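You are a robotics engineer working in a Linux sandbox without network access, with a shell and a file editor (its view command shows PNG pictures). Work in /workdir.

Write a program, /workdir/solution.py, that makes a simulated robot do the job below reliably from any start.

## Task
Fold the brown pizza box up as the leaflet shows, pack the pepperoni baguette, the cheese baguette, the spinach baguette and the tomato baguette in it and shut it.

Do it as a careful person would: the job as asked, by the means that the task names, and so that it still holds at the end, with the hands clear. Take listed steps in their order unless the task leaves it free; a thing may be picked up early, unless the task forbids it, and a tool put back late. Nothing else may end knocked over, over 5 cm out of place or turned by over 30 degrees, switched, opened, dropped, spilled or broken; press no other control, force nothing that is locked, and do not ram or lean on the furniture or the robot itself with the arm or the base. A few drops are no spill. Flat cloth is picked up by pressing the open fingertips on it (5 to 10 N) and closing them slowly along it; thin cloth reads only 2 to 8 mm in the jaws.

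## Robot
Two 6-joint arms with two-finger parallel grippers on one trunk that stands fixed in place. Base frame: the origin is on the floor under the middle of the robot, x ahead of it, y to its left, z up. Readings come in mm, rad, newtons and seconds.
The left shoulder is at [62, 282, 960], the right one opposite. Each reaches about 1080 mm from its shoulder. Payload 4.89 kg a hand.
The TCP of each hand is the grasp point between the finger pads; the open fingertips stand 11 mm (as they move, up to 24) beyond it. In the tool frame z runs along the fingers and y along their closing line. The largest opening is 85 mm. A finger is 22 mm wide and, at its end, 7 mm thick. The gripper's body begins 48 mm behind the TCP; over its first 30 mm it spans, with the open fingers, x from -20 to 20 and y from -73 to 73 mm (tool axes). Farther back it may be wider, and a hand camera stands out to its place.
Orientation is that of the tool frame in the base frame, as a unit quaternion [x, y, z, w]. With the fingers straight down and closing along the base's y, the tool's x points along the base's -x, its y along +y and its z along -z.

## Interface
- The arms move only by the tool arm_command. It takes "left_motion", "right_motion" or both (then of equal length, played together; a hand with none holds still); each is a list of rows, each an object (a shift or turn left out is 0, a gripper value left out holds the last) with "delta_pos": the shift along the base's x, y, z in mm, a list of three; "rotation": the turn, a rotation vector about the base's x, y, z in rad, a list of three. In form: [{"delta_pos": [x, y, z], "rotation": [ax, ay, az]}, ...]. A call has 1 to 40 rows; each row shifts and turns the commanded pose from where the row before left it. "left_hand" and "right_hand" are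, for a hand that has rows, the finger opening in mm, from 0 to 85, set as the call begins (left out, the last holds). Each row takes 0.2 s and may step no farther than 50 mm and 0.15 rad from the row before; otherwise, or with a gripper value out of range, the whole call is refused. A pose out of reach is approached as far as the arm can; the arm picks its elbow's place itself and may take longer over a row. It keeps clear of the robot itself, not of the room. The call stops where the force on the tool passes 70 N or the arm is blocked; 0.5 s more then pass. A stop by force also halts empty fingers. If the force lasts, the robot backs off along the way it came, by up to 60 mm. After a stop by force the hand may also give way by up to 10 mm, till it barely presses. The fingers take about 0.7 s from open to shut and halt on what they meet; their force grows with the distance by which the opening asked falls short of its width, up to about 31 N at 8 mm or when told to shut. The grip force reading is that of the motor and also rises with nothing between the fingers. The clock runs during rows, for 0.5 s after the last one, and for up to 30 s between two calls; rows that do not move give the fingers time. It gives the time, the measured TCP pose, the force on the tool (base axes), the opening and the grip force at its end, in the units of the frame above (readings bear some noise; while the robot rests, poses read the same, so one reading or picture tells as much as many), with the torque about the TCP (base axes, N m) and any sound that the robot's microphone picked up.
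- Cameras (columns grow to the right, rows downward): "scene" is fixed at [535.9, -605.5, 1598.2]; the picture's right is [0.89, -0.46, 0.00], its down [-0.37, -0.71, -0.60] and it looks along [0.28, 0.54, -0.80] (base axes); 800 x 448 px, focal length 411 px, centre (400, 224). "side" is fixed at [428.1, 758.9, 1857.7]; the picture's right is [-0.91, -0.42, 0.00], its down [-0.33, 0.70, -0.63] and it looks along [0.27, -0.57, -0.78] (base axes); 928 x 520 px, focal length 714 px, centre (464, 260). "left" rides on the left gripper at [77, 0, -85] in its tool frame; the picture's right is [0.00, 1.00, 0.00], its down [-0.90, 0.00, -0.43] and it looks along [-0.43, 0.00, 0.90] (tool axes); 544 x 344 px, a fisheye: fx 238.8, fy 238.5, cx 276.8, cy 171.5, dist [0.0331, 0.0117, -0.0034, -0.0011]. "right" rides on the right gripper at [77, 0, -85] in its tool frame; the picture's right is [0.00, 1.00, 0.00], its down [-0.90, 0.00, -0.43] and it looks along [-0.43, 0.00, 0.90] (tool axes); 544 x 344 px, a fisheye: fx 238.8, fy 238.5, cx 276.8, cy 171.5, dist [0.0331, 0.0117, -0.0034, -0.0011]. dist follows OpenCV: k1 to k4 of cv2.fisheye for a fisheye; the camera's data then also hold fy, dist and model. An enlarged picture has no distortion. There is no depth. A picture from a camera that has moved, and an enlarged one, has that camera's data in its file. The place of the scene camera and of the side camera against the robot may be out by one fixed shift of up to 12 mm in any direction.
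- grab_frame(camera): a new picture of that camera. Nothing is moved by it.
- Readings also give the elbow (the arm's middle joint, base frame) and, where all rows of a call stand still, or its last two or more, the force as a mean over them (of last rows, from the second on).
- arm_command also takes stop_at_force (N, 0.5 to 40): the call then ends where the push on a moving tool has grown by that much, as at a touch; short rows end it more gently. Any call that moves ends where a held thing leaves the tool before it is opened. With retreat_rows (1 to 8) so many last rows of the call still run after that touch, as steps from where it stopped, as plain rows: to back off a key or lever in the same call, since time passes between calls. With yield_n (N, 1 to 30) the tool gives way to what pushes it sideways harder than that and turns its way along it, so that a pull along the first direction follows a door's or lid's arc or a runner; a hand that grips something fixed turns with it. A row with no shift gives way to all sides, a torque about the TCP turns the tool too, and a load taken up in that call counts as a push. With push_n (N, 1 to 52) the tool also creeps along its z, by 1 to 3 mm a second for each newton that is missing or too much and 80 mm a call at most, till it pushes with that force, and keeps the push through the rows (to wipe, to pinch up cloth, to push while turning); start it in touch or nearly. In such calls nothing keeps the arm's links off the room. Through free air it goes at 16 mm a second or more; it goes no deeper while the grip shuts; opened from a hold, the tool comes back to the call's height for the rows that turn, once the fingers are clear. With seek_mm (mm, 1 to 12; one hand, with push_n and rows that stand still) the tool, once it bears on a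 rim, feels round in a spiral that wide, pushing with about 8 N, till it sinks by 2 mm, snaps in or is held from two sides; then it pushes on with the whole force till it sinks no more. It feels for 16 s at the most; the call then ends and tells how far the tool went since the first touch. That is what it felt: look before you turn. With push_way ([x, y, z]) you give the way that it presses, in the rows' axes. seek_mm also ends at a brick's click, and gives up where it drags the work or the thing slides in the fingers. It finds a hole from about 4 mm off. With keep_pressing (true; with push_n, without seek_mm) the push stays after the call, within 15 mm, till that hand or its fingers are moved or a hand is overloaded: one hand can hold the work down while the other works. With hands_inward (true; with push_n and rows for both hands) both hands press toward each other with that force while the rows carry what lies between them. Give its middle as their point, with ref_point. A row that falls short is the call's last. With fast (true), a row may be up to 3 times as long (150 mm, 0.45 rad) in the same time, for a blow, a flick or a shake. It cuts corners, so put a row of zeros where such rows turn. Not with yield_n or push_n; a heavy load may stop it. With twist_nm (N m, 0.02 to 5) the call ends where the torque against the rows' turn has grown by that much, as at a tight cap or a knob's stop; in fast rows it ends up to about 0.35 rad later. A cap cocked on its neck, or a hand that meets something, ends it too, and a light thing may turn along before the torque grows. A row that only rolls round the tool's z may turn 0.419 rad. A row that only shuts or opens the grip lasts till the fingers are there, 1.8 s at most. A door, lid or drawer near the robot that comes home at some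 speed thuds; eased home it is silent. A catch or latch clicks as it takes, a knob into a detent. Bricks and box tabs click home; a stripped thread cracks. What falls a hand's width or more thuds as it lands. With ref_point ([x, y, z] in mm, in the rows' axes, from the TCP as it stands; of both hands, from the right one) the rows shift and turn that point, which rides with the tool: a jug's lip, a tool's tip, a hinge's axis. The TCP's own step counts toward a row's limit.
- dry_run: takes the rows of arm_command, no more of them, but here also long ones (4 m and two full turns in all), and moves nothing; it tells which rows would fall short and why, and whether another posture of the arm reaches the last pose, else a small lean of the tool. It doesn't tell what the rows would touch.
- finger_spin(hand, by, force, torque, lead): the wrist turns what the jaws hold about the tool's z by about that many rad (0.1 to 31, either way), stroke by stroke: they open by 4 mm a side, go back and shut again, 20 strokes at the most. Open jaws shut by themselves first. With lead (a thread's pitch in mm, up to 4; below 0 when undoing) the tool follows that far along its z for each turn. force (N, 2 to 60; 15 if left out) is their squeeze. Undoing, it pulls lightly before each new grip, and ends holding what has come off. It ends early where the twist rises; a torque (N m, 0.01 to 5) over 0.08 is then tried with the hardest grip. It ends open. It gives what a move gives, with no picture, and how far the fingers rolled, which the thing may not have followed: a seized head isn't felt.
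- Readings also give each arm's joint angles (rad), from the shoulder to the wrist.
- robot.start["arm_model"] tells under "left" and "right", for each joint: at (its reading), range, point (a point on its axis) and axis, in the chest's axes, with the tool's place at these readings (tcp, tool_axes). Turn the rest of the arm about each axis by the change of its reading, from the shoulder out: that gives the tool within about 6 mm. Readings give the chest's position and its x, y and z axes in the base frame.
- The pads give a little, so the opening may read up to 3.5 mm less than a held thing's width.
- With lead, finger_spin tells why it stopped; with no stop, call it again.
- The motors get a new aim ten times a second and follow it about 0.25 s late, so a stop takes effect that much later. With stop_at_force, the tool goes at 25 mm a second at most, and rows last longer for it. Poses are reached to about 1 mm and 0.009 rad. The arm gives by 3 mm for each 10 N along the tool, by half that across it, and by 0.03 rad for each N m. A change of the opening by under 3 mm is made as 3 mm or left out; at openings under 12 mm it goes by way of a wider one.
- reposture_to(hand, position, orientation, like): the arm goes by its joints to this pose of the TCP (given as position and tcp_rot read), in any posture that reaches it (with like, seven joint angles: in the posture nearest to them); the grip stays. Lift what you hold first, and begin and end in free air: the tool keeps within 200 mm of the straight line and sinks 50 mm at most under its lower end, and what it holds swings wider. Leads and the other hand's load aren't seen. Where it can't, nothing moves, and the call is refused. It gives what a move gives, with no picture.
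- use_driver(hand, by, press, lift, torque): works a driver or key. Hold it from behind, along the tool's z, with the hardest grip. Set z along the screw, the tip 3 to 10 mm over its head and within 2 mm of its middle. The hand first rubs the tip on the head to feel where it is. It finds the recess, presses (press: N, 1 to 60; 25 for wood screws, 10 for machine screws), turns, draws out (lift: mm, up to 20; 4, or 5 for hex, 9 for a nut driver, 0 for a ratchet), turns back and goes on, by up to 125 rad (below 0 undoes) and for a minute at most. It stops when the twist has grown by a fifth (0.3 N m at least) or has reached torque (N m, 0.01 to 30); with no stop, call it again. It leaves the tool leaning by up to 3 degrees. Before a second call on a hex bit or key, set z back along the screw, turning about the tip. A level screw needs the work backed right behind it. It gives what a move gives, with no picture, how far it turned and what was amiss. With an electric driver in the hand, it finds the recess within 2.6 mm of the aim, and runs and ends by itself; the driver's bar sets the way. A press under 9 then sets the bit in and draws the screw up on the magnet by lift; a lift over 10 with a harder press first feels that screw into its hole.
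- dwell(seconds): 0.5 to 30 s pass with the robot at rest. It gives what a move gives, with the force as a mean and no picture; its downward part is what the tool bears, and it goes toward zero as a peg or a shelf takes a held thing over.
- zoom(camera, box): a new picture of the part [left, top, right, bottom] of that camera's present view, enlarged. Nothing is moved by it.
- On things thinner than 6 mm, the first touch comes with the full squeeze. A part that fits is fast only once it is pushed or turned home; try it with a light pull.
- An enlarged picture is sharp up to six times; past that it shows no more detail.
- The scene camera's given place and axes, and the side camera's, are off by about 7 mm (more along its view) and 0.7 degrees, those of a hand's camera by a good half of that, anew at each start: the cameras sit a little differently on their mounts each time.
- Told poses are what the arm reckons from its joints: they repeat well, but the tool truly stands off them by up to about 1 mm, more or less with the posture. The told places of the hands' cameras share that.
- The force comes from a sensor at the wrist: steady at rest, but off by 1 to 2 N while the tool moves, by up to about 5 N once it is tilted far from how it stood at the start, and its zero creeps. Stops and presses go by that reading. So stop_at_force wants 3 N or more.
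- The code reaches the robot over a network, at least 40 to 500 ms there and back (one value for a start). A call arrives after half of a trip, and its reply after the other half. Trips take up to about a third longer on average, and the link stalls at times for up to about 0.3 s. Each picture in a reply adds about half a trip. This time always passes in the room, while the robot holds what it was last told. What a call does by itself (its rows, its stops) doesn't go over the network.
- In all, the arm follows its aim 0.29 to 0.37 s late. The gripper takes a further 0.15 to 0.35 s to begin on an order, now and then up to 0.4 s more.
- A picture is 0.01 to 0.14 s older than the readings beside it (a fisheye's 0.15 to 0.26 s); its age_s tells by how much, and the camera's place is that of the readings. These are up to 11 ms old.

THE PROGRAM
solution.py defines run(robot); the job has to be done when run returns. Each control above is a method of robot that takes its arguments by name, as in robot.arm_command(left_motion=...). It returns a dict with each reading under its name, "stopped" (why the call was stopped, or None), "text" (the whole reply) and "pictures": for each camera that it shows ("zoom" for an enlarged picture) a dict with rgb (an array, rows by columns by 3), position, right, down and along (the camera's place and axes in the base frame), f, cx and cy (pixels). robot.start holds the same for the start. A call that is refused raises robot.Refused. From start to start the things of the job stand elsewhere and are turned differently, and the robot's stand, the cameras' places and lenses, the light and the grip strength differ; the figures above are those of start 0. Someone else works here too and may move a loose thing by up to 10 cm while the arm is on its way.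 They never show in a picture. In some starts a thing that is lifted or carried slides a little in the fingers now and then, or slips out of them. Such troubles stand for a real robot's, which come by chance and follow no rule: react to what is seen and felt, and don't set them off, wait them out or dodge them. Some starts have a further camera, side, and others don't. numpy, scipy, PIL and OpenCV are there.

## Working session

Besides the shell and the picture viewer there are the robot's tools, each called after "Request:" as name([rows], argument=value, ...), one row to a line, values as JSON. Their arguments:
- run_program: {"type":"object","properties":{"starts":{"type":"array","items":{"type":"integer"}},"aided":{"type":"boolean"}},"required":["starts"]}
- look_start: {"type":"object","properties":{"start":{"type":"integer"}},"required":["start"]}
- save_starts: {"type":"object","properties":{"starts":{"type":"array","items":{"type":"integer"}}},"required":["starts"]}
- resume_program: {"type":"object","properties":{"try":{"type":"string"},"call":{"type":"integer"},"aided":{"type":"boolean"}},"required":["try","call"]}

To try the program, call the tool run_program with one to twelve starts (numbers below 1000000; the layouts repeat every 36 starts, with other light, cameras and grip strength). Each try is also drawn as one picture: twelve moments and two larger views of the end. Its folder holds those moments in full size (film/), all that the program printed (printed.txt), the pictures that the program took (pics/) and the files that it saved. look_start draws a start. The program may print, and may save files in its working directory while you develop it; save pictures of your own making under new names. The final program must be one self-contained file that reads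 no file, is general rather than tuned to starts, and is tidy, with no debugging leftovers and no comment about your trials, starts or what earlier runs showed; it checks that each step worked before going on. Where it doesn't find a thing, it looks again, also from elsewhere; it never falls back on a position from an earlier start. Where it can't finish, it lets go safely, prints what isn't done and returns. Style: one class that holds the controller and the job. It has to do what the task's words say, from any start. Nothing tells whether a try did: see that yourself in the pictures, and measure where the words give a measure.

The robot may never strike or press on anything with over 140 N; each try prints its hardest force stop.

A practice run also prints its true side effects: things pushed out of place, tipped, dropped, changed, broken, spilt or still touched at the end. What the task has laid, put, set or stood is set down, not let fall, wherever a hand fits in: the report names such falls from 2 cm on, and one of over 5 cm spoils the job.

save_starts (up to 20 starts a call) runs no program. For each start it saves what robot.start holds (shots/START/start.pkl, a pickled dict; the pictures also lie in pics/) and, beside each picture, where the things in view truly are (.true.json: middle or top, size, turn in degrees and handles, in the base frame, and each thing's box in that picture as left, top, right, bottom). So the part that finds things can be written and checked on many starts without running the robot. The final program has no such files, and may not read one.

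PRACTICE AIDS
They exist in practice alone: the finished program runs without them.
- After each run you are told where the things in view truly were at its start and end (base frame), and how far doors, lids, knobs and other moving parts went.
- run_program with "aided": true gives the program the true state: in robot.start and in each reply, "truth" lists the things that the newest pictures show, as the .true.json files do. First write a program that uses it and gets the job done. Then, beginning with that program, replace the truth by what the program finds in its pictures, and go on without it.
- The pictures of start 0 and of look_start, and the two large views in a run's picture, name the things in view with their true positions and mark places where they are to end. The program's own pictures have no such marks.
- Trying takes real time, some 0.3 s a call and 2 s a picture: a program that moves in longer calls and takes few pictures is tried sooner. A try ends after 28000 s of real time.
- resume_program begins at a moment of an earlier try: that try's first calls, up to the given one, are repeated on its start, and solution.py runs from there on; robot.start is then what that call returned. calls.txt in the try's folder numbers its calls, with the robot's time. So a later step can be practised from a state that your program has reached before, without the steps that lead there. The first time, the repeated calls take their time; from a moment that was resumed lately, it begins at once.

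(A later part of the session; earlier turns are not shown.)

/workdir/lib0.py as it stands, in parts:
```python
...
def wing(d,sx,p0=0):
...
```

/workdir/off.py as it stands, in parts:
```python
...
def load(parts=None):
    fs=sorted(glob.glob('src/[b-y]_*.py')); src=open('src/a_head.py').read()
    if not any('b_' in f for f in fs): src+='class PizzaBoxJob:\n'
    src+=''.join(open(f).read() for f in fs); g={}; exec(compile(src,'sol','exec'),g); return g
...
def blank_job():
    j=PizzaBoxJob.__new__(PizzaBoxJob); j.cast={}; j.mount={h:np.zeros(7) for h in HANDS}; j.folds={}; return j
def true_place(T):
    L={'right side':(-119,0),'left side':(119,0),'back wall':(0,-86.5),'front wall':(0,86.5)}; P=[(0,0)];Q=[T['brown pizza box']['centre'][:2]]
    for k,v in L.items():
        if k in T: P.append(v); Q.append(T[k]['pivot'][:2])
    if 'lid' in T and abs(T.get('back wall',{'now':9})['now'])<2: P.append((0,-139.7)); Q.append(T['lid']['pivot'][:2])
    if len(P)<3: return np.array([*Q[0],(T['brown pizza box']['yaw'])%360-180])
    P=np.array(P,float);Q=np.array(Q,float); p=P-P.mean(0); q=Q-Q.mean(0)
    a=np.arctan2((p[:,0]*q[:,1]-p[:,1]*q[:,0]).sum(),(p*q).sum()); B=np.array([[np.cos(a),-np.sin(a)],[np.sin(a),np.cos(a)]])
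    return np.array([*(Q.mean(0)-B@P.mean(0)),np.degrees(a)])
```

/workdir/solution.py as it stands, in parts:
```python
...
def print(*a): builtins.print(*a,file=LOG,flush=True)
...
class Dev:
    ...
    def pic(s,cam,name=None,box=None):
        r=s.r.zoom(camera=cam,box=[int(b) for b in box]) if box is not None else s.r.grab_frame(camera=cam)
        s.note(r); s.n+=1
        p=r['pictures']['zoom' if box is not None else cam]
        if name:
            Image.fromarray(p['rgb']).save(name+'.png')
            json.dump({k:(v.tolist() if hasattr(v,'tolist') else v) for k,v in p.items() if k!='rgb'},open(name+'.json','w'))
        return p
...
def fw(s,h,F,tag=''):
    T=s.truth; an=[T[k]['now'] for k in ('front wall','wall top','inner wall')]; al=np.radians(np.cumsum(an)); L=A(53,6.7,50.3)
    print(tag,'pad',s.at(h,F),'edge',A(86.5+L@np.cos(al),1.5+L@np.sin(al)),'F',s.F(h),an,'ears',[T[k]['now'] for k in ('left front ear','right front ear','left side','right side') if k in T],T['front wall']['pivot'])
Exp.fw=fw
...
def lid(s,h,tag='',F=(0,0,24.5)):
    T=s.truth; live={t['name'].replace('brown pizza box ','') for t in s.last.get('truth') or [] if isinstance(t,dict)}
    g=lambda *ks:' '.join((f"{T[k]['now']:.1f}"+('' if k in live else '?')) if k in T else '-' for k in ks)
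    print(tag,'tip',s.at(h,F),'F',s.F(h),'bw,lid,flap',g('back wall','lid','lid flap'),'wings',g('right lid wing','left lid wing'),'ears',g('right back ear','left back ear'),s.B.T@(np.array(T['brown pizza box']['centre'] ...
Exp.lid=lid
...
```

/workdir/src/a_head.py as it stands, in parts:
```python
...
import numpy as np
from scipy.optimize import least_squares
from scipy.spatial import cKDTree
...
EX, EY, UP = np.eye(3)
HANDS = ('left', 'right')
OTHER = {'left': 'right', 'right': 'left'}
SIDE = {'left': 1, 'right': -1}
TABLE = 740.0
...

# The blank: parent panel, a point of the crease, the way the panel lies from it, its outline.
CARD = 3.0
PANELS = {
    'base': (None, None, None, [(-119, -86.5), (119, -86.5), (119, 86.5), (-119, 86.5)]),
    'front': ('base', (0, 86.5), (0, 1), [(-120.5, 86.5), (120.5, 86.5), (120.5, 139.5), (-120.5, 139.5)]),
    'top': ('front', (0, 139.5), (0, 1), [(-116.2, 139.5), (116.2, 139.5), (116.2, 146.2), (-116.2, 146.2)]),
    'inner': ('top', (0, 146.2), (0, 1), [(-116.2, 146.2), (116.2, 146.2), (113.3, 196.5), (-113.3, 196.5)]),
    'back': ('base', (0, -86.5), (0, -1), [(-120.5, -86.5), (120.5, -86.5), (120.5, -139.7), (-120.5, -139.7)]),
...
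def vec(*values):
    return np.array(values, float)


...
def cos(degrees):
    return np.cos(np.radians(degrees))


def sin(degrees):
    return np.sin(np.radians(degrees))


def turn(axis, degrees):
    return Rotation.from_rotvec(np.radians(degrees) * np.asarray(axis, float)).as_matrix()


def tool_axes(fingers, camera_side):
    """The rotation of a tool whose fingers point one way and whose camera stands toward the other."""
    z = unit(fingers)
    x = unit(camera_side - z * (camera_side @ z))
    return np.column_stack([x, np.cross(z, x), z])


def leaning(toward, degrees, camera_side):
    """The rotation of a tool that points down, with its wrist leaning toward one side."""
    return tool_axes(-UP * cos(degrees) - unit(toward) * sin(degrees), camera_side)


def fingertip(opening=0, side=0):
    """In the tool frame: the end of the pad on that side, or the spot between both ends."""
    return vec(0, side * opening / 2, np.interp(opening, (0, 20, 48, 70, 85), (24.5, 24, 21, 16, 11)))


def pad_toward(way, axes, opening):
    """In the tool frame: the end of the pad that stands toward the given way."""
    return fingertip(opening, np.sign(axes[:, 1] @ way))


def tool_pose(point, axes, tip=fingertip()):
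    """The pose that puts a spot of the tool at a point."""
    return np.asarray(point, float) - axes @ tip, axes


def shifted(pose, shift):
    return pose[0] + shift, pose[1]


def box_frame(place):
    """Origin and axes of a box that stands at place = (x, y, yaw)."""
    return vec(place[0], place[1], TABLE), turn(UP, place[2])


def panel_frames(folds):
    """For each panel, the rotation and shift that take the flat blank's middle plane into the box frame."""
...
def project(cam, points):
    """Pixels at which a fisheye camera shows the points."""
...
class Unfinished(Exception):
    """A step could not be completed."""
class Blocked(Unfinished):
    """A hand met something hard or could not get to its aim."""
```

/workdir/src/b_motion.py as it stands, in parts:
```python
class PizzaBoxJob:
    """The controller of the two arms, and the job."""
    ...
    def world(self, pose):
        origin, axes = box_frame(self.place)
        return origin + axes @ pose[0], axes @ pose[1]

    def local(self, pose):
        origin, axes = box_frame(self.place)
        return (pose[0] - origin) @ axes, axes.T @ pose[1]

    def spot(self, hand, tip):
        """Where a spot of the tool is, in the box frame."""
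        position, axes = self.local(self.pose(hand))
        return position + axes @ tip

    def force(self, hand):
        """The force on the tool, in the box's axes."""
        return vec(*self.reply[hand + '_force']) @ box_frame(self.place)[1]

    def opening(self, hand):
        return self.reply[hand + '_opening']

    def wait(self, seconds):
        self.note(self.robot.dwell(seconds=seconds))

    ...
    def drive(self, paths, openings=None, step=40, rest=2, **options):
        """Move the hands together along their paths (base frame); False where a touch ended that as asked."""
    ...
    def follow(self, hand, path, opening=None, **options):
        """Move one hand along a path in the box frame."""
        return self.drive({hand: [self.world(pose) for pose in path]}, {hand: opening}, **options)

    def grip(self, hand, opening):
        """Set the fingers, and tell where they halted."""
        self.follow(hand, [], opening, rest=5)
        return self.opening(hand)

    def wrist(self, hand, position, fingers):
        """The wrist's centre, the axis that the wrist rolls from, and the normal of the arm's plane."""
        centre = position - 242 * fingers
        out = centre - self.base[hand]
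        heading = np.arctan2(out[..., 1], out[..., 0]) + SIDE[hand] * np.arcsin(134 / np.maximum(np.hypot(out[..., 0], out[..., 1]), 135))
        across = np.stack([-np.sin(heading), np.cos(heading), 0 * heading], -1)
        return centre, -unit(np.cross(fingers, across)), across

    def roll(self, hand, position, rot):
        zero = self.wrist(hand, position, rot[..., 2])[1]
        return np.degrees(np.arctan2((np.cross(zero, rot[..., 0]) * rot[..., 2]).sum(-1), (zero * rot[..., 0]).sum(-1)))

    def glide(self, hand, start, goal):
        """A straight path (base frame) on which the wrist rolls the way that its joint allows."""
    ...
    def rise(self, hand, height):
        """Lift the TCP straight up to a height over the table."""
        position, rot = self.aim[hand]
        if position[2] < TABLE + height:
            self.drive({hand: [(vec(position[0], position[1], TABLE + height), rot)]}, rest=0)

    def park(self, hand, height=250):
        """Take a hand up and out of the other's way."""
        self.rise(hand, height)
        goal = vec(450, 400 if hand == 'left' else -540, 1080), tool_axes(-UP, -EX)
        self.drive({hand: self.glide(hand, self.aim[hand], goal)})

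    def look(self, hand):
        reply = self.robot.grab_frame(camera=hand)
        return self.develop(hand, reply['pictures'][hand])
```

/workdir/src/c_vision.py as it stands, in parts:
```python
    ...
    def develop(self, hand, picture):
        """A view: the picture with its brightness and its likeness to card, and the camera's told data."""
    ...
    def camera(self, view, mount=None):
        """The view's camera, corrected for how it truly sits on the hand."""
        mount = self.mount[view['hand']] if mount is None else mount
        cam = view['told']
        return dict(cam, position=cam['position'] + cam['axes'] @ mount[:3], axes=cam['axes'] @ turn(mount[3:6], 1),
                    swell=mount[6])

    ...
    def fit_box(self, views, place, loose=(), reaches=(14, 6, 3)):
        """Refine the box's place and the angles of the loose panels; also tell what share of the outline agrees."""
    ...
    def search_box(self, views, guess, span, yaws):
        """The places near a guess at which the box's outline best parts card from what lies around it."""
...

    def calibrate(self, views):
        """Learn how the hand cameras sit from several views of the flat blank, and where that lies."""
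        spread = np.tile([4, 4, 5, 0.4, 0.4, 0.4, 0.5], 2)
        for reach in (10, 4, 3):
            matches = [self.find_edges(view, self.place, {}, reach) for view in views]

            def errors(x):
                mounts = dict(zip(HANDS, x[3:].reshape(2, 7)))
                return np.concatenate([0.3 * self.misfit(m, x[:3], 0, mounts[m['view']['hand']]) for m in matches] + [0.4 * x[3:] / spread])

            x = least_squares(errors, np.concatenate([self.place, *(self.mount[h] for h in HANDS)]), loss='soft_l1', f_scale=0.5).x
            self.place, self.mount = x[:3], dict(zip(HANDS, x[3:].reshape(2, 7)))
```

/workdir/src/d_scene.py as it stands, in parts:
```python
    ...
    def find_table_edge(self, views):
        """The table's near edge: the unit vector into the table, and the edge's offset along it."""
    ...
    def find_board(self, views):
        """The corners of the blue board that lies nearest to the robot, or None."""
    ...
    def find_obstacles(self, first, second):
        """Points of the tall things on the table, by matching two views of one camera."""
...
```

```bash
cd /workdir && cat t5.py | head -30; cat > src/e_plan.py <<'E'
    # ------------------------------------------------------------------ finding room to work

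    def map_room(self):
        """Tabulate the distance to the board and to the tall things, whose lower parts are carried on to the table."""
        low = self.obstacles[self.obstacles[:, 2] < TABLE + 130]
        feet = low - (low[:, 2:] - TABLE) * (UP + 0.4 * self.edge[0])
        a, b, _, d = self.board
        board = [a + (b - a) * u + (d - a) * v for u in np.linspace(0, 1, 30) for v in np.linspace(0, 1, 30)]
        self.room = []
        for points in (np.vstack([self.obstacles, feet, (low + feet) / 2]), np.array(board)):
            free = np.ones(ROOM_CELLS, bool)
            free[self.cells(points)] = False
            self.room.append(distance_transform_edt(free) * ROOM_CELL)
        self.room = np.minimum(self.room[0] - 20, self.room[1])

    @staticmethod
    def cells(points):
        index = np.clip(np.rint((points - ROOM_CORNER) / ROOM_CELL).astype(int), 0, np.array(ROOM_CELLS) - 1)
        return index[..., 0], index[..., 1], index[..., 2]

    def margin(self, hand, position, rot):
        """How far poses (base frame) stay from the ends of the arm's reach and from the things around."""
        centre, zero, across = self.wrist(hand, position, rot[..., 2])
        knuckle = centre + 100 * zero
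        out = knuckle - self.base[hand]
        stretch = np.sqrt((out ** 2).sum(-1) - (out * across).sum(-1) ** 2)
        limits = [817 - stretch, stretch - 180, np.linalg.norm((centre - self.base[hand])[..., :2], axis=-1) - 295,
                  3 * (172 - np.abs(self.roll(hand, position, rot)))]
        balls = [(position + rot @ spot, radius) for spot, radius in HAND_BALLS]
        balls += [(centre, 62), (knuckle, 60), (knuckle + SIDE[hand] * 134 * across, 62)]
        return np.min(limits + [self.room[self.cells(middle)] - radius for middle, radius in balls], axis=0)

    def ease(self, hand, ways, places):
        """For each of several ways (lists of poses in the box frame) and each place of the box: the least margin."""
        origins = np.column_stack([places[:, :2], np.full(len(places), TABLE)])
        axes = Rotation.from_euler('z', places[:, 2:], degrees=True).as_matrix()
        margins = [np.min([self.margin(hand, origins + axes @ position, axes @ rot) for position, rot in way], axis=0) for way in ways]
        return np.minimum(margins, AMPLE) - 0.5 * np.arange(len(ways))[:, None]

    def easiest(self, hand, ways):
        """The index of the way to take: the first that leaves ample margin, else the one that leaves most."""
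        return int(self.ease(hand, ways, self.place[None]).argmax())

    def choose_place(self, tasks, overhang):
        """The place near the present one at which the arms can best do the tasks, each a hand and its possible ways."""
        ticks = np.arange(-260, 261, 20.0)
        places = self.place + np.array(list(itertools.product(ticks, ticks, np.arange(-110, 111, 5.0))))
        places = places[(places[:, 2] > -95) & (places[:, 2] < 60) | (places == self.place).all(1)]

        def spread(points, where):
            axes = Rotation.from_euler('z', where[:, 2:], degrees=True).as_matrix()
            return np.column_stack([where[:, :2], np.full(len(where), TABLE)])[:, None] + points @ axes.transpose(0, 2, 1)

        inward, offset = self.edge
        borne = [(x, y, 0) for x in (-119, 119) for y in (-86, 86)] + ([] if 'back' in self.folds else [(40, -220, 0)])
        places = places[(spread(np.array(borne, float), places) @ inward).min(1) > offset - overhang]
        rim = self.rim(self.folds, 40)[0]
        gaps = [self.room[self.cells(spread(rim, self.place + share * (places - self.place)))].min(1) for share in (0, 0.25, 0.5, 0.75, 1)]
        keep = np.min(gaps, axis=0) >= np.minimum(gaps[0], 15)
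        places, score = places[keep], np.minimum(gaps[-1][keep], AMPLE)
        if not len(places):
            raise Unfinished('there is no room to work on the box')
        for hand, ways in tasks:
            score = np.minimum(score, self.ease(hand, ways, places).max(0))
            places, score = (values[score > min(score.max(), 0) - 60] for values in (places, score))
        change = places - self.place
        effort = 0.03 * np.linalg.norm(change[:, :2], axis=1) + 0.08 * np.abs(change[:, 2]) + 8 * change.any(1)
        return places[(score - effort).argmax()]

E
cat > src/f_paths.py <<'E'
    # ------------------------------------------------------------------ the hands' paths, in the box frame

    @staticmethod
    def hold_ways(hand, y, turns=(0,)):
        """Both fingertips on the base, the hand leaning away from the other one."""
        aways = [turn(UP, SIDE[hand] * angle) @ EY * SIDE[hand] for angle in turns]
        return [[tool_pose((0, y, height), leaning(away, 35, -away), fingertip(50)) for height in (110, 20, -3)] for away in aways]

    @staticmethod
    def carry_ways():
        """The fingers astride the front wall."""
        return [[tool_pose((0, 83, height), leaning(-EX, lean, -EX)) for height in (120, 22 + lean / 5)] for lean in (0, 12, 24)]

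    @staticmethod
    def view_ways(point, camera_side=-EX):
        """The fingertips over a point, the hand upright or leaning toward the robot."""
        return [[tool_pose(point, leaning(-EX, lean, camera_side))] for lean in (0, 10, 20, 30)]

    @staticmethod
    def lifter(out, camera_side, opening):
        """Axes and working pad of an open hand that takes a flat panel by the edge that faces out."""
        axes = leaning(out, np.degrees(5 / opening), camera_side)
        return axes, pad_toward(out, axes, opening)

    def side_pose(self, x, angle, short=0, lap=0):
        """The pad at the edge of a side that stands at this angle, so far short of it and so far down its face."""
        reach = (53 - short, max(53 - 0.3 * short - lap / max(sin(angle), 1e-3), 0)) if angle <= 90 else (53 - lap, 53 - lap)
        return tool_pose((x * (119 + reach[0] * cos(angle)), -20, reach[1] * sin(angle)), *self.lifter(x * EX, -EY, 85))

    @staticmethod
    def ear_ways(x, y):
        """The shut fingers sweep low round an ear's crease."""
        ways = []
        for along, back in ((5 + 5 * y, 0), (5 + 5 * y, 12), (15 + 5 * y, 12), (22 + 5 * y, 14)):
            axes = tool_axes(vec(sin(back), -y * sin(along), -cos(back) * cos(along)), y * EY)
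            ways.append([tool_pose((x * (119.8 - 46 * sin(a) + 14 * cos(a)), y * (83.2 + 46 * cos(a) + 14 * sin(a)), 13), axes)
                         for a in np.arange(-35, 136, 8.5)])
        return ways

    def front_pose(self, angle, radius):
        """The pad at the far edge of the front wall's three panels, seen from their crease."""
        return tool_pose((0, 86.5 + radius * cos(angle), radius * sin(angle)), *self.lifter(EY, -EX, 50))

    @staticmethod
    def roll_in_pose(y, z, lean, opening):
        """The open hand that rolls the inner wall over with the pad that is farther in."""
        axes = leaning(EY, lean, -EX)
        return tool_pose((0, y, z), axes, pad_toward(-EY, axes, opening))

    @staticmethod
    def lid_frame(back, lid):
        """The middle of the lid's crease, the way along the lid from it, and the normal of the lid's inner face."""
        along = [vec(0, -cos(angle), sin(angle)) for angle in (back, back + lid, back + lid + 90)]
        return vec(0, -86.5, 1.5) + 53.2 * along[0], along[1], along[2]

    def flap_pose(self, back, lid, flap=0, depth=26):
        """The fingers on both faces of the lid's flap, so deep over its edge."""
        crease, along, _ = self.lid_frame(back, lid)
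        out = self.lid_frame(back, lid + flap)[1]
        return tool_pose(crease + 163.3 * along + (42.6 - depth) * out, tool_axes(-out, -EX))

    def fork_pose(self, x, back, lid, wing, height=120):
        """The fingers, coming down along the lid, on both faces of a wing."""
        crease, along, normal = self.lid_frame(back, lid)
        out = x * EX * cos(wing) + normal * sin(wing)
        return tool_pose(crease + x * 114.6 * EX + height * along + 33 * out, tool_axes(-along, -x * out))

    def squeeze_pose(self, x, back, lid, inset, height, opening, swing, away=0):
        """One pad behind the lid and the other swung round to press a wing onto the lid's inner face."""
        crease, along, normal = self.lid_frame(back, lid)
        fingers, across = -(along * cos(35) + x * EX * sin(35)), x * EX * cos(35) - along * sin(35)
        span, sideways = across * cos(swing) + normal * sin(swing), normal * cos(swing) - across * sin(swing)
        point = crease + x * EX * (114.6 - inset) + height * along - 1.5 * normal - 10 * sideways + opening / 2 * span - away * fingers
        return tool_pose(point, tool_axes(fingers, x * sideways), fingertip(opening))

    @staticmethod
    def nudge_pose(y, z, lean):
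        """The corner of the shut fingertips at a point before the box, the hand leaning away from it."""
        return tool_pose((0, y, z), leaning(EY, lean, EY), vec(-9, 0, 23.5))

    def lid_push_pose(self, back, lid, height, lean=55, away=2):
        """The open hand's leading pad on the lid's outer face."""
        crease, along, normal = self.lid_frame(back, lid)
        axes = leaning(-EY, lean, -EX)
        return tool_pose(crease + height * along - away * normal, axes, pad_toward(EY, axes, 76))

    def straddle_pose(self, rise):
        """One pad keeps the back wall upright while the other holds the lid down at this angle over the box."""
        along, normal = vec(cos(rise), sin(rise)), vec(-sin(rise), cos(rise))
        gap = vec(1.7, 9.7) + 0.5 * normal
        height = np.sqrt((gap @ along) ** 2 - gap @ gap + 76 ** 2) - gap @ along
        lean = np.degrees(np.arctan2(*(gap + height * along)[::-1]))
        return self.lid_push_pose(90, 90 - rise, height, min(lean, 55), 0.5)

    def tray_tasks(self):
        tasks = [('right', [[self.side_pose(x, angle) for x in (-1, 1) for angle in (0, 90)]]),
                 ('left', self.hold_ways('left', 50)), ('right', self.hold_ways('right', -55)),
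                 ('left', [[self.front_pose(0, 116), self.front_pose(60, 110), self.roll_in_pose(150, 120, 30, 58), self.roll_in_pose(76, 11, 0, 12)]])]
        return [('left' if y > 0 else 'right', [way[::10] for way in self.ear_ways(x, y)]) for x in (1, -1) for y in (1, -1)] + tasks

    def lid_tasks(self):
        reach = [tool_pose((0, -352, 100), *self.lifter(-EY, -EX, 85))] + [self.flap_pose(back, 22) for back in (13, 50, 91)]
        return [('right', [reach + [self.flap_pose(55, 12, 0, -30)]]), ('left', self.hold_ways('left', 10, (0, 25, 50)))]

    def wing_tasks(self):
        path = [self.flap_pose(40, 11, *pose) for pose in ((0, -40), (96, 26), (55, -40))]
        for x in (1, -1):
            path += [self.fork_pose(x, *pose) for pose in ((38, 11, 0, 230), (50, 12, 60), (50, 12, 115), (42, 12, 64, 230))]
            path += [self.squeeze_pose(x, *pose) for pose in ((26, 11, 15, 140, 64, 30, 100), (58, 11, 15, 140, 64, 30),
                                                              (58, 11, 50, 128, 23, 90), (38, 11, 30, 128, 64, 90, 110))]
        return [('right', [path]), ('left', self.hold_ways('left', -5, (0, 25, 50)))]

    def pack_tasks(self):
        setting = [[tool_pose((x, -4, z), leaning(-EX, 0, side * EY)) for x in (-55, 55) for z in (9, 105)] for side in (1, -1)]
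        return [('left', setting), ('left', [[self.nudge_pose(*pose) for pose in ((135, 135, 35), (90, 42, 45), (55, 120, 10))]]),
                ('right', [[self.lid_push_pose(39, 10, 260, 55, 40), self.lid_push_pose(39, 10, 150), self.straddle_pose(50), self.straddle_pose(1)]])]

E
cat > src/g_fold.py <<'E'
    # ------------------------------------------------------------------ keeping track of the box

    def survey(self):
        """Find the blank, the table's edge, the board and what stands behind them."""
        def views_from(x, y, z, lean):
            goals = {hand: (vec(x, SIDE[hand] * y, z), leaning(-EX, lean, -EX)) for hand in HANDS}
            self.drive({hand: self.glide(hand, self.aim[hand], goals[hand]) for hand in HANDS}, dict.fromkeys(HANDS, 85), rest=3)
            return [self.look(hand) for hand in HANDS]

        views = views_from(520, 280, 1120, 10)
        for x, y, z, lean in ((600, 200, 1100, 10), (640, 380, 1150, 15), (480, 180, 1180, 15)):
            views += views_from(x, y, z, lean)
            guesses = self.search_box(views[-2:], vec(x + 160, -100, 0), 340, range(-72, 73, 6))
            self.place, _, share = max((self.fit_box(views, guess, reaches=(16, 10, 6)) for guess in guesses), key=lambda fit: fit[2])
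            self.board = self.find_board(views)
            if share > 0.25 and self.board is not None:
                break
        else:
            raise Unfinished('the blank and the board were not both found')
        self.edge = self.find_table_edge(views)
        pairs = zip(views_from(630, 200, 1110, 40), views_from(630, 255, 1110, 40))
        self.obstacles = np.vstack([self.find_obstacles(*pair) for pair in pairs])
        self.map_room()

    def locate(self, hand, loose=(), elsewhere=None):
        """Look at the box from where the hand is and bring its place up to date; if need be search, also from higher up."""
        for _ in range(3):
            view = self.look(hand)
            fits = [self.fit_box([view], self.place, loose)]
            if fits[0][2] < 0.7:
                fits += [self.fit_box([view], guess, loose) for guess in self.search_box([view], self.place, 130, range(-24, 25, 6))]
            place, folds, share = max(fits, key=lambda fit: fit[2] + 0.1 * (fit is fits[0]))
            if share > 0.4:
                moved = np.linalg.norm((place - self.place) * (1, 1, 3))
                self.place, self.folds = place, folds
                return moved
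            position, rot = self.local(self.aim[hand])
            self.fly(hand, (position + vec(-30, 0, 45), rot))
        raise Unfinished('the box was lost from sight')

    def hover(self, hand, pose, opening=None, loose=()):
        """Bring the hand to a pose over the box, and keep to that pose if the box proves to lie elsewhere."""
        for _ in range(4):
            self.fly(hand, pose, opening, rest=3)
            if self.locate(hand, loose) < 12:
                return

    def inspect(self, hand, point, camera_side=-EX):
        """A view of the box with the fingertips over a point."""
        ways = self.view_ways(point, camera_side)
        self.fly(hand, ways[self.easiest(hand, ways)][0], rest=3)
        return self.look(hand)

    def calibrate_hands(self):
        """Let each hand view the flat blank with its camera turned three ways."""
        views = []
        for hand, y in (('right', -130), ('left', 20)):
            self.park(OTHER[hand])
            self.fly(hand, self.view_ways((-30, y, 200))[1][0], 85)
            self.locate(hand)
            views += [self.inspect(hand, (-20, y, height), turn(UP, angle) @ -EX) for angle, height in ((-80, 220), (0, 150), (80, 220))]
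        self.calibrate(views)

    # ------------------------------------------------------------------ holding and shifting the box

    def hold(self, hand, y, turns=(0,)):
        """Press the base onto the table until the hand is next moved."""
        ways = self.hold_ways(hand, y, turns)
        above, near, through = ways[self.easiest(hand, ways)]
        self.hover(hand, above, 50)
        self.follow(hand, [near], rest=0)
        self.follow(hand, [through], step=5, rest=0, stop_at_force=4)
        self.follow(hand, [], rest=5, push_n=40, push_way=[0, 0, -1], keep_pressing=True)
        if self.force(hand)[2] < 20 or abs(self.spot(hand, fingertip(50))[2] - 3) > 12:
            raise Blocked('the box could not be held down')

    def shift_along(self, hand, pose, goal, **options):
        """Move a hand that has hold of the box so that the box comes to a new place."""
        start, path = self.place, []
        for share in np.linspace(0, 1, int(np.linalg.norm((goal - start) * (1, 1, 3)) / 12) + 2)[1:]:
            self.place = start + share * (goal - start)
            path.append(self.world(pose))
        self.drive({hand: path}, **options)

    def slide_blank(self):
        """Slide the flat blank, under the fingertips, to where both arms reach all of it."""
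        self.park('left')
        above, near, through = (tool_pose((0, -45, height), leaning(-EX, 0, -EX), fingertip(60)) for height in (150, 15, -3))
        for _ in range(3):
            self.hover('right', above, 60)
            goal = self.choose_place(self.tray_tasks(), 15)
            if np.linalg.norm((goal - self.place) * (1, 1, 3)) < 1:
                return
            self.follow('right', [near], rest=0)
            self.follow('right', [through], step=5, rest=0, stop_at_force=4)
            self.follow('right', [], rest=4, push_n=22, push_way=[0, 0, -1])
            self.shift_along('right', self.local(self.aim['right']), goal, push_n=22, push_way=[0, 0, -1])
            self.rise('right', 100)

    def make_room(self, tasks, overhang):
        """Carry the tray by its front wall to where the arms can do the tasks."""
        ways = self.carry_ways()
        for _ in range(3):
            goal = self.choose_place(tasks + [('left', ways)], overhang)
            if np.linalg.norm((goal - self.place) * (1, 1, 3)) < 1:
                return
            self.park('right')
            self.rise('left', 130)
            above, astride = ways[self.ease('left', ways, np.array([self.place, goal])).min(1).argmax()]
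            self.hover('left', above, 40)
            self.follow('left', [astride], rest=0)
            if 5 < self.grip('left', 0) < 14:
                self.shift_along('left', shifted(astride, UP / 2), goal)
            self.grip('left', 40)
            self.follow('left', [above], rest=3)
            self.locate('left')

    # ------------------------------------------------------------------ folding

    def persist(self, step, what, *args):
        """Do a step, which tells whether it worked, up to three times."""
        for again in range(3):
            try:
                if step(*args):
                    return
            except Blocked:
                self.let_go()
        raise Unfinished(what)

    def let_go(self):
        for hand in HANDS:
            self.aim[hand] = self.pose(hand)
            self.rise(hand, 150)

    def feel_edge(self, hand, pose, out, tip, push):
        """Set the pad down beside a flat edge and press on that; tell how far off the edge is, and the pad's preload."""
        self.follow(hand, [shifted(pose, 6 * out + 7.5 * UP)], rest=3)
        idle = self.force(hand) @ out
        self.follow(hand, [shifted(pose, 6 * out - 3.5 * UP)], step=2, rest=0, stop_at_force=3)
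        edge = pose[0] + pose[1] @ tip
        shift = -3 * out + UP * max(self.spot(hand, tip)[2] - edge[2], -2)
        for _ in range(5):
            self.follow(hand, [shifted(pose, shift)], step=3)
            missing = push - (self.force(hand) @ out - idle)
            if missing < 0.15 * push:
                preload = (self.spot(hand, tip) - edge - shift) @ out
                return shift + preload * out, preload
            shift -= out * min(3, missing / 2.2)
        raise Blocked('the edge of the card was not felt')

    def fold_side(self, x):
        """Ease a side's edge up with a pad's friction, then push it well over so that it stays upright."""
        name, shift, preload = ('side', x), np.zeros(3), 4
        self.hover('right', shifted(self.side_pose(x, 0, -6), 110 * UP), 85)

        def stroke(poses, rest=2):
            self.follow('right', [shifted(self.side_pose(x, *pose), shift) for pose in poses], rest=rest)

        if self.folds.get(name, 0) < 10:
            shift, preload = self.feel_edge('right', self.side_pose(x, 0), x * EX, self.lifter(x * EX, -EY, 85)[1], 14)
            stroke([(angle, preload) for angle in np.linspace(3, 30, 9)])
            stroke([(30, -3), (0, -4)], 0)
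        else:
            stroke([(0, -6)], 0)
        stroke([(a, np.interp(a, (10, 20, 50), (0, preload, 1)), min(12, 0.69 * a)) for a in np.linspace(10, 90, 17)])
        stroke([(angle, 0, 12) for angle in np.linspace(95, 152, 10)])
        self.wait(8)
        stroke([(angle, 0, 12) for angle in (152, 137, 122, 106, 91, 70)] + [(60, -8, 12)], 0)
        self.rise('right', 130)
        self.folds[name] = self.likeliest(self.inspect('right', (x * 105, -20, 110), -EY), name, range(0, 100, 4))
        return self.folds[name] > 70

    def fold_ear(self, hand, x, y):
        """Push an ear round with the shut fingers, well past square."""
        name, ways = ('ear', x, y), self.ear_ways(x, y)
        path = ways[self.easiest(hand, ways)]
        self.hover(hand, shifted(path[0], 95 * UP), 0)
        self.follow(hand, path)
        self.wait(6)
        self.follow(hand, path[:9:-2], rest=0)
        self.rise(hand, 135)
        self.folds[name] = self.likeliest(self.inspect(hand, (x * 50, y * 90, 110), y * EY), name, (-10, 20, 80))
        return self.folds[name] > 50

    def raise_front(self):
        """Ease the front wall's far edge up with a pad's friction, then curl the wall over the ears."""
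        self.hover('left', shifted(self.front_pose(0, 116), 110 * UP), 50)
        shift, preload = np.zeros(3), 4

        def stroke(poses, rest=2):
            self.follow('left', [shifted(self.front_pose(*pose), shift) for pose in poses], rest=rest)

        def curl(angles):
            return [(a, np.interp(a, (0, 22, 45, 70, 90, 110, 122), (110 - preload, 108 - preload, 97, 89, 83, 78, 74))) for a in angles]

        if self.folds.get('front', 0) < 10:
            shift, preload = self.feel_edge('left', self.front_pose(0, 110), EY, self.lifter(EY, -EX, 50)[1], 14)
            stroke(curl(np.linspace(3, 30, 11)), 8)
            stroke([(27, 108), (15, 113)], 0)
        stroke([(0, 115)])
        stroke(curl(np.linspace(0, 122, 33)))
        self.wait(5)
        stroke([(110, 82), (95, 90), (80, 110), (64, 145)], 0)
        share = self.likeliest(self.inspect('left', (0, 110, 130)), ('front', 'top'), range(0, 61, 6))
        self.folds.update(front=share, top=share)
        return share > 25

    def lock_front(self):
        """Roll the inner wall down over the ears, then pinch and rock the double wall until its tabs click home."""
        self.clicks = 0
        self.fly('left', self.roll_in_pose(150, 120, 30, 58), 58)
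        self.follow('left', [self.roll_in_pose(140, 88, 30, 58)], rest=0)
        for pose in ((95, 90, 30, 58), (68, 86, 30, 58), (49, 74, 25, 58), (39, 57, 20, 58), (41, 40, 14, 53),
                     (48, 27, 8, 45), (58, 17, 3, 34), (68, 13, 0, 23), (76, 11, 0, 12)):
            self.follow('left', [self.roll_in_pose(*pose)], pose[3], step=6)
        self.grip('left', 0)
        self.wait(8)
        locked = False
        for _ in range(6):
            for lean in (8, 0, -6, 0):
                self.follow('left', [tool_pose((0, 80, 22), leaning(EY, lean, -EX), vec(0, 0, 14))])
            locked = self.clicks > 0 and self.opening('left') < 10.5
            if locked:
                break
        self.grip('left', 30)
        self.rise('left', 150)
        if locked:
            self.folds.update({'front': 89.5, 'top': 81, 'inner': 99, ('side', 1): 89, ('side', -1): 89, ('ear', 1, 1): 89, ('ear', -1, 1): 89})
        return locked

    def fold_tray(self):
        """Steps 2 to 5 of the leaflet."""
        self.park('right')
        self.hold('left', 50)
        for x in (-1, 1):
            self.persist(self.fold_side, 'a side is not folded up', x)
        for x in (1, -1):
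            self.persist(self.fold_ear, 'a back ear is not folded in', 'right', x, -1)
        self.fly('right', tool_pose((0, -200, 170), leaning(EY, 0, -EX)), rest=0)
        self.rise('left', 150)
        self.fly('left', tool_pose((-40, 220, 190), leaning(EY, 0, -EX)), rest=0)
        self.hold('right', -55)
        for x in (-1, 1):
            self.persist(self.fold_ear, 'a front ear is not folded in', 'left', x, 1)
        self.persist(self.raise_front, 'the front wall is not folded up')
        self.persist(self.lock_front, 'the inner wall is not locked')
        self.rise('right', 150)

E
python - <<'E'
s=open('/workdir/src/a_head.py').read()
s=s.replace("from scipy.optimize","from scipy.ndimage import distance_transform_edt\nfrom scipy.optimize")
s=s.replace("\n# The blank:","""ROOM_CORNER, ROOM_CELL, ROOM_CELLS = (200, -900, TABLE), 10.0, (125, 170, 60)
# Balls that cover a hand (middle in the tool frame, radius), and the margin past which more room gains nothing.
HAND_BALLS = (((0, 28, 5), 22), ((0, -28, 5), 22), ((0, 35, -50), 42), ((0, -35, -50), 42), ((77, 0, -85), 30), ((0, 0, -150), 48))
AMPLE = 35

# The blank:""")
open('/workdir/src/a_head.py','w').write(s)
s=open('/workdir/src/c_vision.py').read()
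s=s.replace('''    def calibrate(self, views):''','''    def likeliest(self, view, names, angles):
        """The angle at which one or more panels best account for the card that a view shows."""
        cam, (origin, axes) = self.camera(view), box_frame(self.place)
        names, card = [names] if names in PANELS else names, np.clip(view['card'], 0, 1)

        def mismatch(angle):
            drawn = np.zeros(card.shape, np.uint8)
            for name, (rot, shift) in panel_frames({**self.folds, **dict.fromkeys(names, angle)}).items():
                corners = np.array([(*corner, 0) for corner in PANELS[name][3]], float) @ rot.T + shift
                outline = np.linspace(corners, np.roll(corners, -1, 0), 10, axis=1).reshape(-1, 3)
                cv2.fillPoly(drawn, [np.rint(project(cam, origin + outline @ axes.T)).astype(np.int32)], 1)
            return np.nansum(np.abs(drawn - card))

        return min(angles, key=mismatch)

    def calibrate(self, views):''')
open('/workdir/src/c_vision.py','w').write(s)
E
```

```text
from off import *
import collections
lab=[]
for name,(_,_,_,pl) in [(k,PANELS[k]) for k in panel_frames({})]:
    c=np.array(pl,float)
    for a,b in zip(c,np.roll(c,-1,0)):
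        m=(a+b)/2; lab+=[(name if isinstance(name,str) else name[0],abs(round(m[0])),round(m[1]))]*int(np.linalg.norm(b-a)/8+0.01)
R=collections.defaultdict(list)
for f in sorted(glob.glob('runs/048_*/rec.pkl')):
    rec,T=pickle.load(open(f,'rb')); j=blank_job(); tp=true_place(T)
    V=[j.develop(r['hand'],r['pic']) for r in rec]; j.place=tp.copy(); j.calibrate(V)
    e1=[j.fit_box([v],tp)[0]-tp for v in V]
    print(f[8:17],j.place-tp,np.sqrt(np.mean(np.square(e1),0)),j.mount['left'],j.mount['right'])
    for v in V[4:]:
        m=j.find_edges(v,j.place,{},3)
        for i,e in zip(m['which'],j.misfit(m,j.place)): R[lab[i]].append(-e)
print('  '.join(f'{k}:{np.median(v):.1f}' for k,v in R.items() if len(v)>20))
```

```bash
cd /workdir && sed -i "s/tool_pose((0, 80, 22), leaning(EY, lean, -EX), vec(0, 0, 14))/tool_pose((0, 78, 26), leaning(EY, lean, -EX), vec(0, 0, 14))/" src/g_fold.py && cat > src/y_job.py <<'E'
    # ------------------------------------------------------------------ the job

    def stages(self):
        return [(self.survey, 'finding the blank'), (self.slide_blank, 'drawing the blank within reach'),
                (self.calibrate_hands, 'measuring the blank'), (self.fold_tray, 'folding the tray')]

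    def run(self):
        stages = self.stages()
        while stages:
            try:
                stages[0][0]()
            except (Unfinished, self.robot.Refused) as trouble:
                print(f'Stopped: {trouble}. Not done: ' + ', '.join(name for _, name in stages) + '.')
                self.let_go()
                return
            stages.pop(0)
        print('The box is folded, packed and shut.')


E
cat > src/z_run.py <<'E'
def run(robot):
    PizzaBoxJob(robot).run()
E
cat > dev.py <<'E'
import pickle, time, traceback, base64
np.set_printoptions(precision=1,suppress=True,linewidth=250)
LOG=open('log.txt','w')
def log(*a): print(*a,file=LOG,flush=True)
NAMES={'right side':('side',-1),'left side':('side',1),'right front ear':('ear',-1,1),'left front ear':('ear',1,1),'right back ear':('ear',-1,-1),'left back ear':('ear',1,-1),
 'front wall':'front','wall top':'top','inner wall':'inner','back wall':'back','lid':'lid','lid flap':'flap','right lid wing':('wing',-1),'left lid wing':('wing',1)}
def short(k): return k if isinstance(k,str) else k[0][0]+''.join('+' if v>0 else '-' for v in k[1:])
def true_place(T):
    L={'right side':(-119,0),'left side':(119,0),'back wall':(0,-86.5),'front wall':(0,86.5)}; P=[(0,0)];Q=[T['brown pizza box']['centre'][:2]]
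    for k,v in L.items():
        if k in T: P.append(v); Q.append(T[k]['pivot'][:2])
    if len(P)<3: return np.array([*Q[0],(T['brown pizza box']['yaw'])%360-180])
    P=np.array(P,float);Q=np.array(Q,float); p=P-P.mean(0); q=Q-Q.mean(0)
    a=np.arctan2((p[:,0]*q[:,1]-p[:,1]*q[:,0]).sum(),(p*q).sum()); B=np.array([[np.cos(a),-np.sin(a)],[np.sin(a),np.cos(a)]])
    return np.array([*(Q.mean(0)-B@P.mean(0)),np.degrees(a)])
class Spy:
    def __init__(s,r): s._r=r; s.n=0
    def __getattr__(s,k):
        v=getattr(s._r,k)
        if k in ('start','Refused'): return v
        def f(**kw): r=v(**kw); s.n+=1; return r
        return f
KEEP=('cast','mount','place','folds','edge','board','obstacles')
class Dev(PizzaBoxJob):
    def __init__(s,robot):
        super().__init__(Spy(robot)); s.T={}; s.live={}; s.rec=open('rec.pkl','wb'); s.nv=0; s.tp=None; s.tag=''; s.states={}; s.share=0; s.ev=''
    def truth(s,r):
        s.live={t['name'].replace('brown pizza box ',''):t for t in r.get('truth') or [] if isinstance(t,dict)}; s.T.update(s.live)
        if 'brown pizza box' in s.live: s.tp=true_place(s.live)
    def tf(s): return {v:s.T[k]['now'] for k,v in NAMES.items() if k in s.T}
    def ang(s): return ' '.join(f'{short(k)}={v:.0f}' for k,v in s.tf().items() if abs(v)>0.6)
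    def note(s,r):
        super().note(r); s.truth(r)
        for l in r['text'].split('\n'):
            if 'heard' in l: log('   ',s.robot.n,l[:50])
        if r.get('stopped') and 'changed' not in r['stopped'] and 'change' not in r['stopped']: log('   ',s.robot.n,r['stopped'][:90])
        if VERBOSE and s.place is not None and (VERBOSE is True or s.tag in VERBOSE): log('  .',s.robot.n,*[f"{h[0]} {s.spot(h,fingertip(s.opening(h)))} F{s.force(h)} o{s.opening(h)}" for h in VH],' '.join(f'{short(k)}={v:.0f}' for k,v in s.tf().items() if short(k) in VA))
    def look(s,h):
        r=s.robot.grab_frame(camera=h); s.truth(r); p=r['pictures'][h]; s.nv+=1
        pickle.dump(dict(i=s.nv,call=s.robot.n,tag=s.tag,hand=h,pic=dict(p,rgb=cv2.imencode('.png',p['rgb'])[1]),place=s.place,folds=dict(s.folds),mount=dict(s.mount),cast=dict(s.cast),tp=s.tp,tf=s.tf(),T=dict(s.T),pose=s.pose(h),o=s.opening(h)),s.rec); s.rec.flush()
        return s.develop(h,p)
    def fit_box(s,*a,**k):
        r=super().fit_box(*a,**k); s.share=max(s.share,r[2]); return r
    def locate(s,h,*a,**k):
        s.share=0; m=super().locate(h,*a,**k); e=s.place-s.tp if s.tp is not None else 0
        if s.share<0.75 or m>4 or np.abs(e*np.array([1,1,3])).max()>2.5: log(f'   loc v{s.nv} {s.tag} sh={s.share:.2f} mv={m:.0f} err={e}')
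        return m
    def likeliest(s,v,n,an):
        r=super().likeliest(v,n,an); s.ev+=f' v{s.nv}:{r}/'+','.join(f"{s.tf().get(k,np.nan):.0f}" for k in ([n] if n in PANELS else n)); return r
    def feel_edge(s,*a):
        r=super().feel_edge(*a); s.ev+=f' edge{r[0]} pre={r[1]:.1f}'; return r
    def choose_place(s,tasks,o):
        t=time.time(); g=super().choose_place(tasks,o); log(f'  plan {s.place}->{g} v={g[:2]@s.edge[0][:2]-s.edge[1]:.0f}',[int(s.ease(h,w,g[None]).max()) for h,w in tasks],f'{time.time()-t:.1f}s'); return g
    def snap(s,name):
        s.states[name]=(s.robot.n+CALL0,{k:pickle.loads(pickle.dumps(getattr(s,k,None))) for k in KEEP+EXTRA}); pickle.dump(s.states,open('states.pkl','wb'))
    def persist(s,step,what,*args):
        def st(*a):
            s.tag=step.__name__; s.ev=''; nm=s.tag+''.join(str(x)[:2] for x in a); s.snap(nm)
            n0=s.robot.n+CALL0
            try: r=step(*a)
            except Blocked as e: log(f' {nm} BLOCKED {e}'[:150],s.ev); raise
            log(f' {n0} {nm}','ok' if r else 'FAIL',s.ev,'' if r else s.ang()); return r
        return super().persist(st,what,*args)
    def stages(s):
        out=[]
        for f,n in super().stages():
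            def g(f=f):
                s.tag=f.__name__; s.snap(f.__name__); n0=s.robot.n+CALL0; f(); s.snap('end')
                log(f"{n0} {f.__name__} done t={s.reply['t']:.0f}",s.place,'err',s.place-s.tp if s.tp is not None else '',s.ang())
            out.append((g,n,f.__name__))
        names=[o[2] for o in out]
        return [o[:2] for o in out[names.index(FIRST) if FIRST else 0:names.index(LAST)+1 if LAST else None]]
def run(robot):
    j=Dev(robot)
    try:
        if STATE:
            for k,v in pickle.loads(base64.b64decode(STATE)).items(): setattr(j,k,v)
            if j.obstacles is not None: j.map_room()
            j.truth(robot.start)
        if CUSTOM: exec(CUSTOM,dict(globals(),j=j,robot=robot))
        else: j.run()
    except Exception: log(traceback.format_exc()[-900:])
    log('end',j.robot.n+CALL0,j.ang())
E
cat > build.py <<'E'
"""build.py [final] | [last=stage] [first=stage] [from=RUN:state] [v=tag,tag] [vh=left] [va=front,top] [custom=file]"""
import sys,glob,pickle,base64
a=dict(x.split('=',1) if '=' in x else (x,1) for x in sys.argv[1:])
src=''.join(open(f).read() for f in sorted(glob.glob('src/[a-y]_*.py')))
if 'final' in a: src+=open('src/z_run.py').read()
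else:
    st='';c0=0
    if 'from' in a:
        r,n=a['from'].split(':'); d=glob.glob(f'runs/{r}*')[0]; c0,s=pickle.load(open(d+'/states.pkl','rb'))[n]; st=base64.b64encode(pickle.dumps(s)).decode(); print('resume',d,c0)
        a.setdefault('first',n)
    src+=f"FIRST={a.get('first')!r}; LAST={a.get('last')!r}; STATE={st!r}; CALL0={c0}; VERBOSE={a['v'].split(',') if 'v' in a else None!r}; VH={a.get('vh','left,right').split(',')!r}; VA={a.get('va','').split(',')!r}; EXTRA=('baguettes','packed'); CUSTOM={open(a['custom']).read() if 'custom' in a else ''!r}\n"+open('dev.py').read()
compile(src,'s','exec'); open('solution.py','w').write(src); print(len(src.split('\n')),'lines')
E
python build.py; cat > t8.py <<'E'
from off import *
for f in sorted(glob.glob('runs/048_*/rec.pkl')):
    rec,T=pickle.load(open(f,'rb')); j=blank_job(); tp=true_place(T); j.place=tp; j.base={'left':vec(60,420,960),'right':vec(60,-420,960)}
    V=[j.develop(r['hand'],r['pic']) for r in rec[:4]]
    j.edge=j.find_table_edge(V); j.board=j.find_board(V); j.obstacles=np.vstack([j.find_obstacles(V[0],V[2]),j.find_obstacles(V[1],V[3])]); j.map_room()
    print(f[8:17],tp)
    for nm,tasks,oh,fo in (('tray',j.tray_tasks(),15,{}),('lid',j.lid_tasks()+[('left',j.carry_ways())],15,{'front':90,'top':81,'inner':99,('side',1):89,('side',-1):89,**{('ear',x,y):85 for x in (1,-1) for y in (1,-1)}}),('wing',j.wing_tasks()+[('left',j.carry_ways())],15,{'back':40,'lid':10}),('pack',j.pack_tasks()+[('left',j.carry_ways())],-5,{('wing',1):90,('wing',-1):90,'flap':55})):
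        j.folds.update(fo); t=time.time(); g=j.choose_place(tasks,oh); print('  ',nm,g.round(),'v',int(g[:2]@j.edge[0][:2]-j.edge[1]),[int(j.ease(h,w,g[None]).max()) for h,w in tasks],round(time.time()-t,1)); j.place=g
E
python t8.py
```

```text
1037 lines
_start12/ [769.53 -14.54  -9.56]
   tray [730. -75. -10.] v 198 [34, 34, 35, 35, 35, 35, 35, 35] 0.9
   lid [730. -75. -10.] v 198 [35, 35, 35] 0.7
   wing [750. -55. -65.] v 218 [35, 34, 34] 0.8
   pack [730. -55. -35.] v 198 [35, 35, 35, 35] 0.7
_start16/ [ 782.03 -187.96   37.91]
   tray [ 762. -188.   38.] v 179 [35, 34, 35, 35, 35, 35, 35, 35] 0.8
   lid [ 762. -188.   13.] v 179 [35, 35, 35] 0.5
   wing [ 782. -128.  -67.] v 236 [34, 34, 34] 0.9
   pack [ 682. -108.  -27.] v 179 [35, 35, 35, 35] 0.8
_start18/ [ 724.65 -109.97  -31.45]
   tray [ 725. -110.  -11.] v 194 [34, 35, 35, 35, 35, 35, 35, 35] 0.7
   lid [ 725. -110.  -11.] v 194 [35, 35, 35] 0.6
   wing [765. -50. -61.] v 233 [35, 34, 34] 0.7
   pack [745. -30. -31.] v 213 [35, 35, 35, 35] 0.6
_start2/r [ 769.06 -273.22   36.25]
   tray [ 729. -273.   31.] v 139 [35, 35, 35, 35, 35, 35, 35, 35] 0.4
   lid [ 709. -253.   16.] v 140 [35, 35, 35] 0.4
   wing [ 789. -133.  -69.] v 281 [35, 34, 34] 0.6
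   pack [ 609. -193.  -34.] v 112 [35, 29, 35, 35] 0.9
_start22/ [ 732.88 -357.39   -1.35]
   tray [ 673. -297.   -1.] v 141 [34, 35, 35, 35, 35, 35, 35, 35] 0.8
   lid [ 673. -297.   -1.] v 141 [35, 35, 34] 0.6
   wing [ 793. -177.  -66.] v 260 [18, 24, 17] 0.7
   pack [ 673. -137.    4.] v 140 [35, 35, 35, 35] 0.8
_start27/ [ 818.01 -234.46   12.8 ]
   tray [ 778. -254.   33.] v 135 [34, 34, 35, 35, 35, 35, 35, 19] 0.7
   lid [ 778. -254.    8.] v 135 [35, 35, 34] 0.4
   wing [ 778. -174.  -67.] v 192 [16, 34, 30] 0.7
   pack [ 718. -194.  -42.] v 135 [-42, -35, 35, 34] 0.6
_start34/ [ 806.22 -251.22   -0.95]
   tray [ 706. -211.   -1.] v 124 [34, 35, 35, 35, 35, 35, 35, 35] 0.9
   lid [ 706. -211.   -1.] v 124 [35, 35, 35] 0.5
   wing [ 786. -151.  -66.] v 204 [25, 34, 34] 0.6
   pack [ 726. -111.   14.] v 144 [22, 35, 35, 35] 0.7
_start7/r [ 809.22 -248.2    27.58]
   tray [ 729. -268.   28.] v 144 [35, 35, 35, 35, 35, 35, 35, 35] 0.6
   lid [ 729. -268.   13.] v 144 [35, 35, 34] 0.4
   wing [ 789. -148.  -67.] v 270 [31, 24, 21] 0.9
   pack [ 629. -188.  -32.] v 126 [25, 28, 35, 35] 0.9
```

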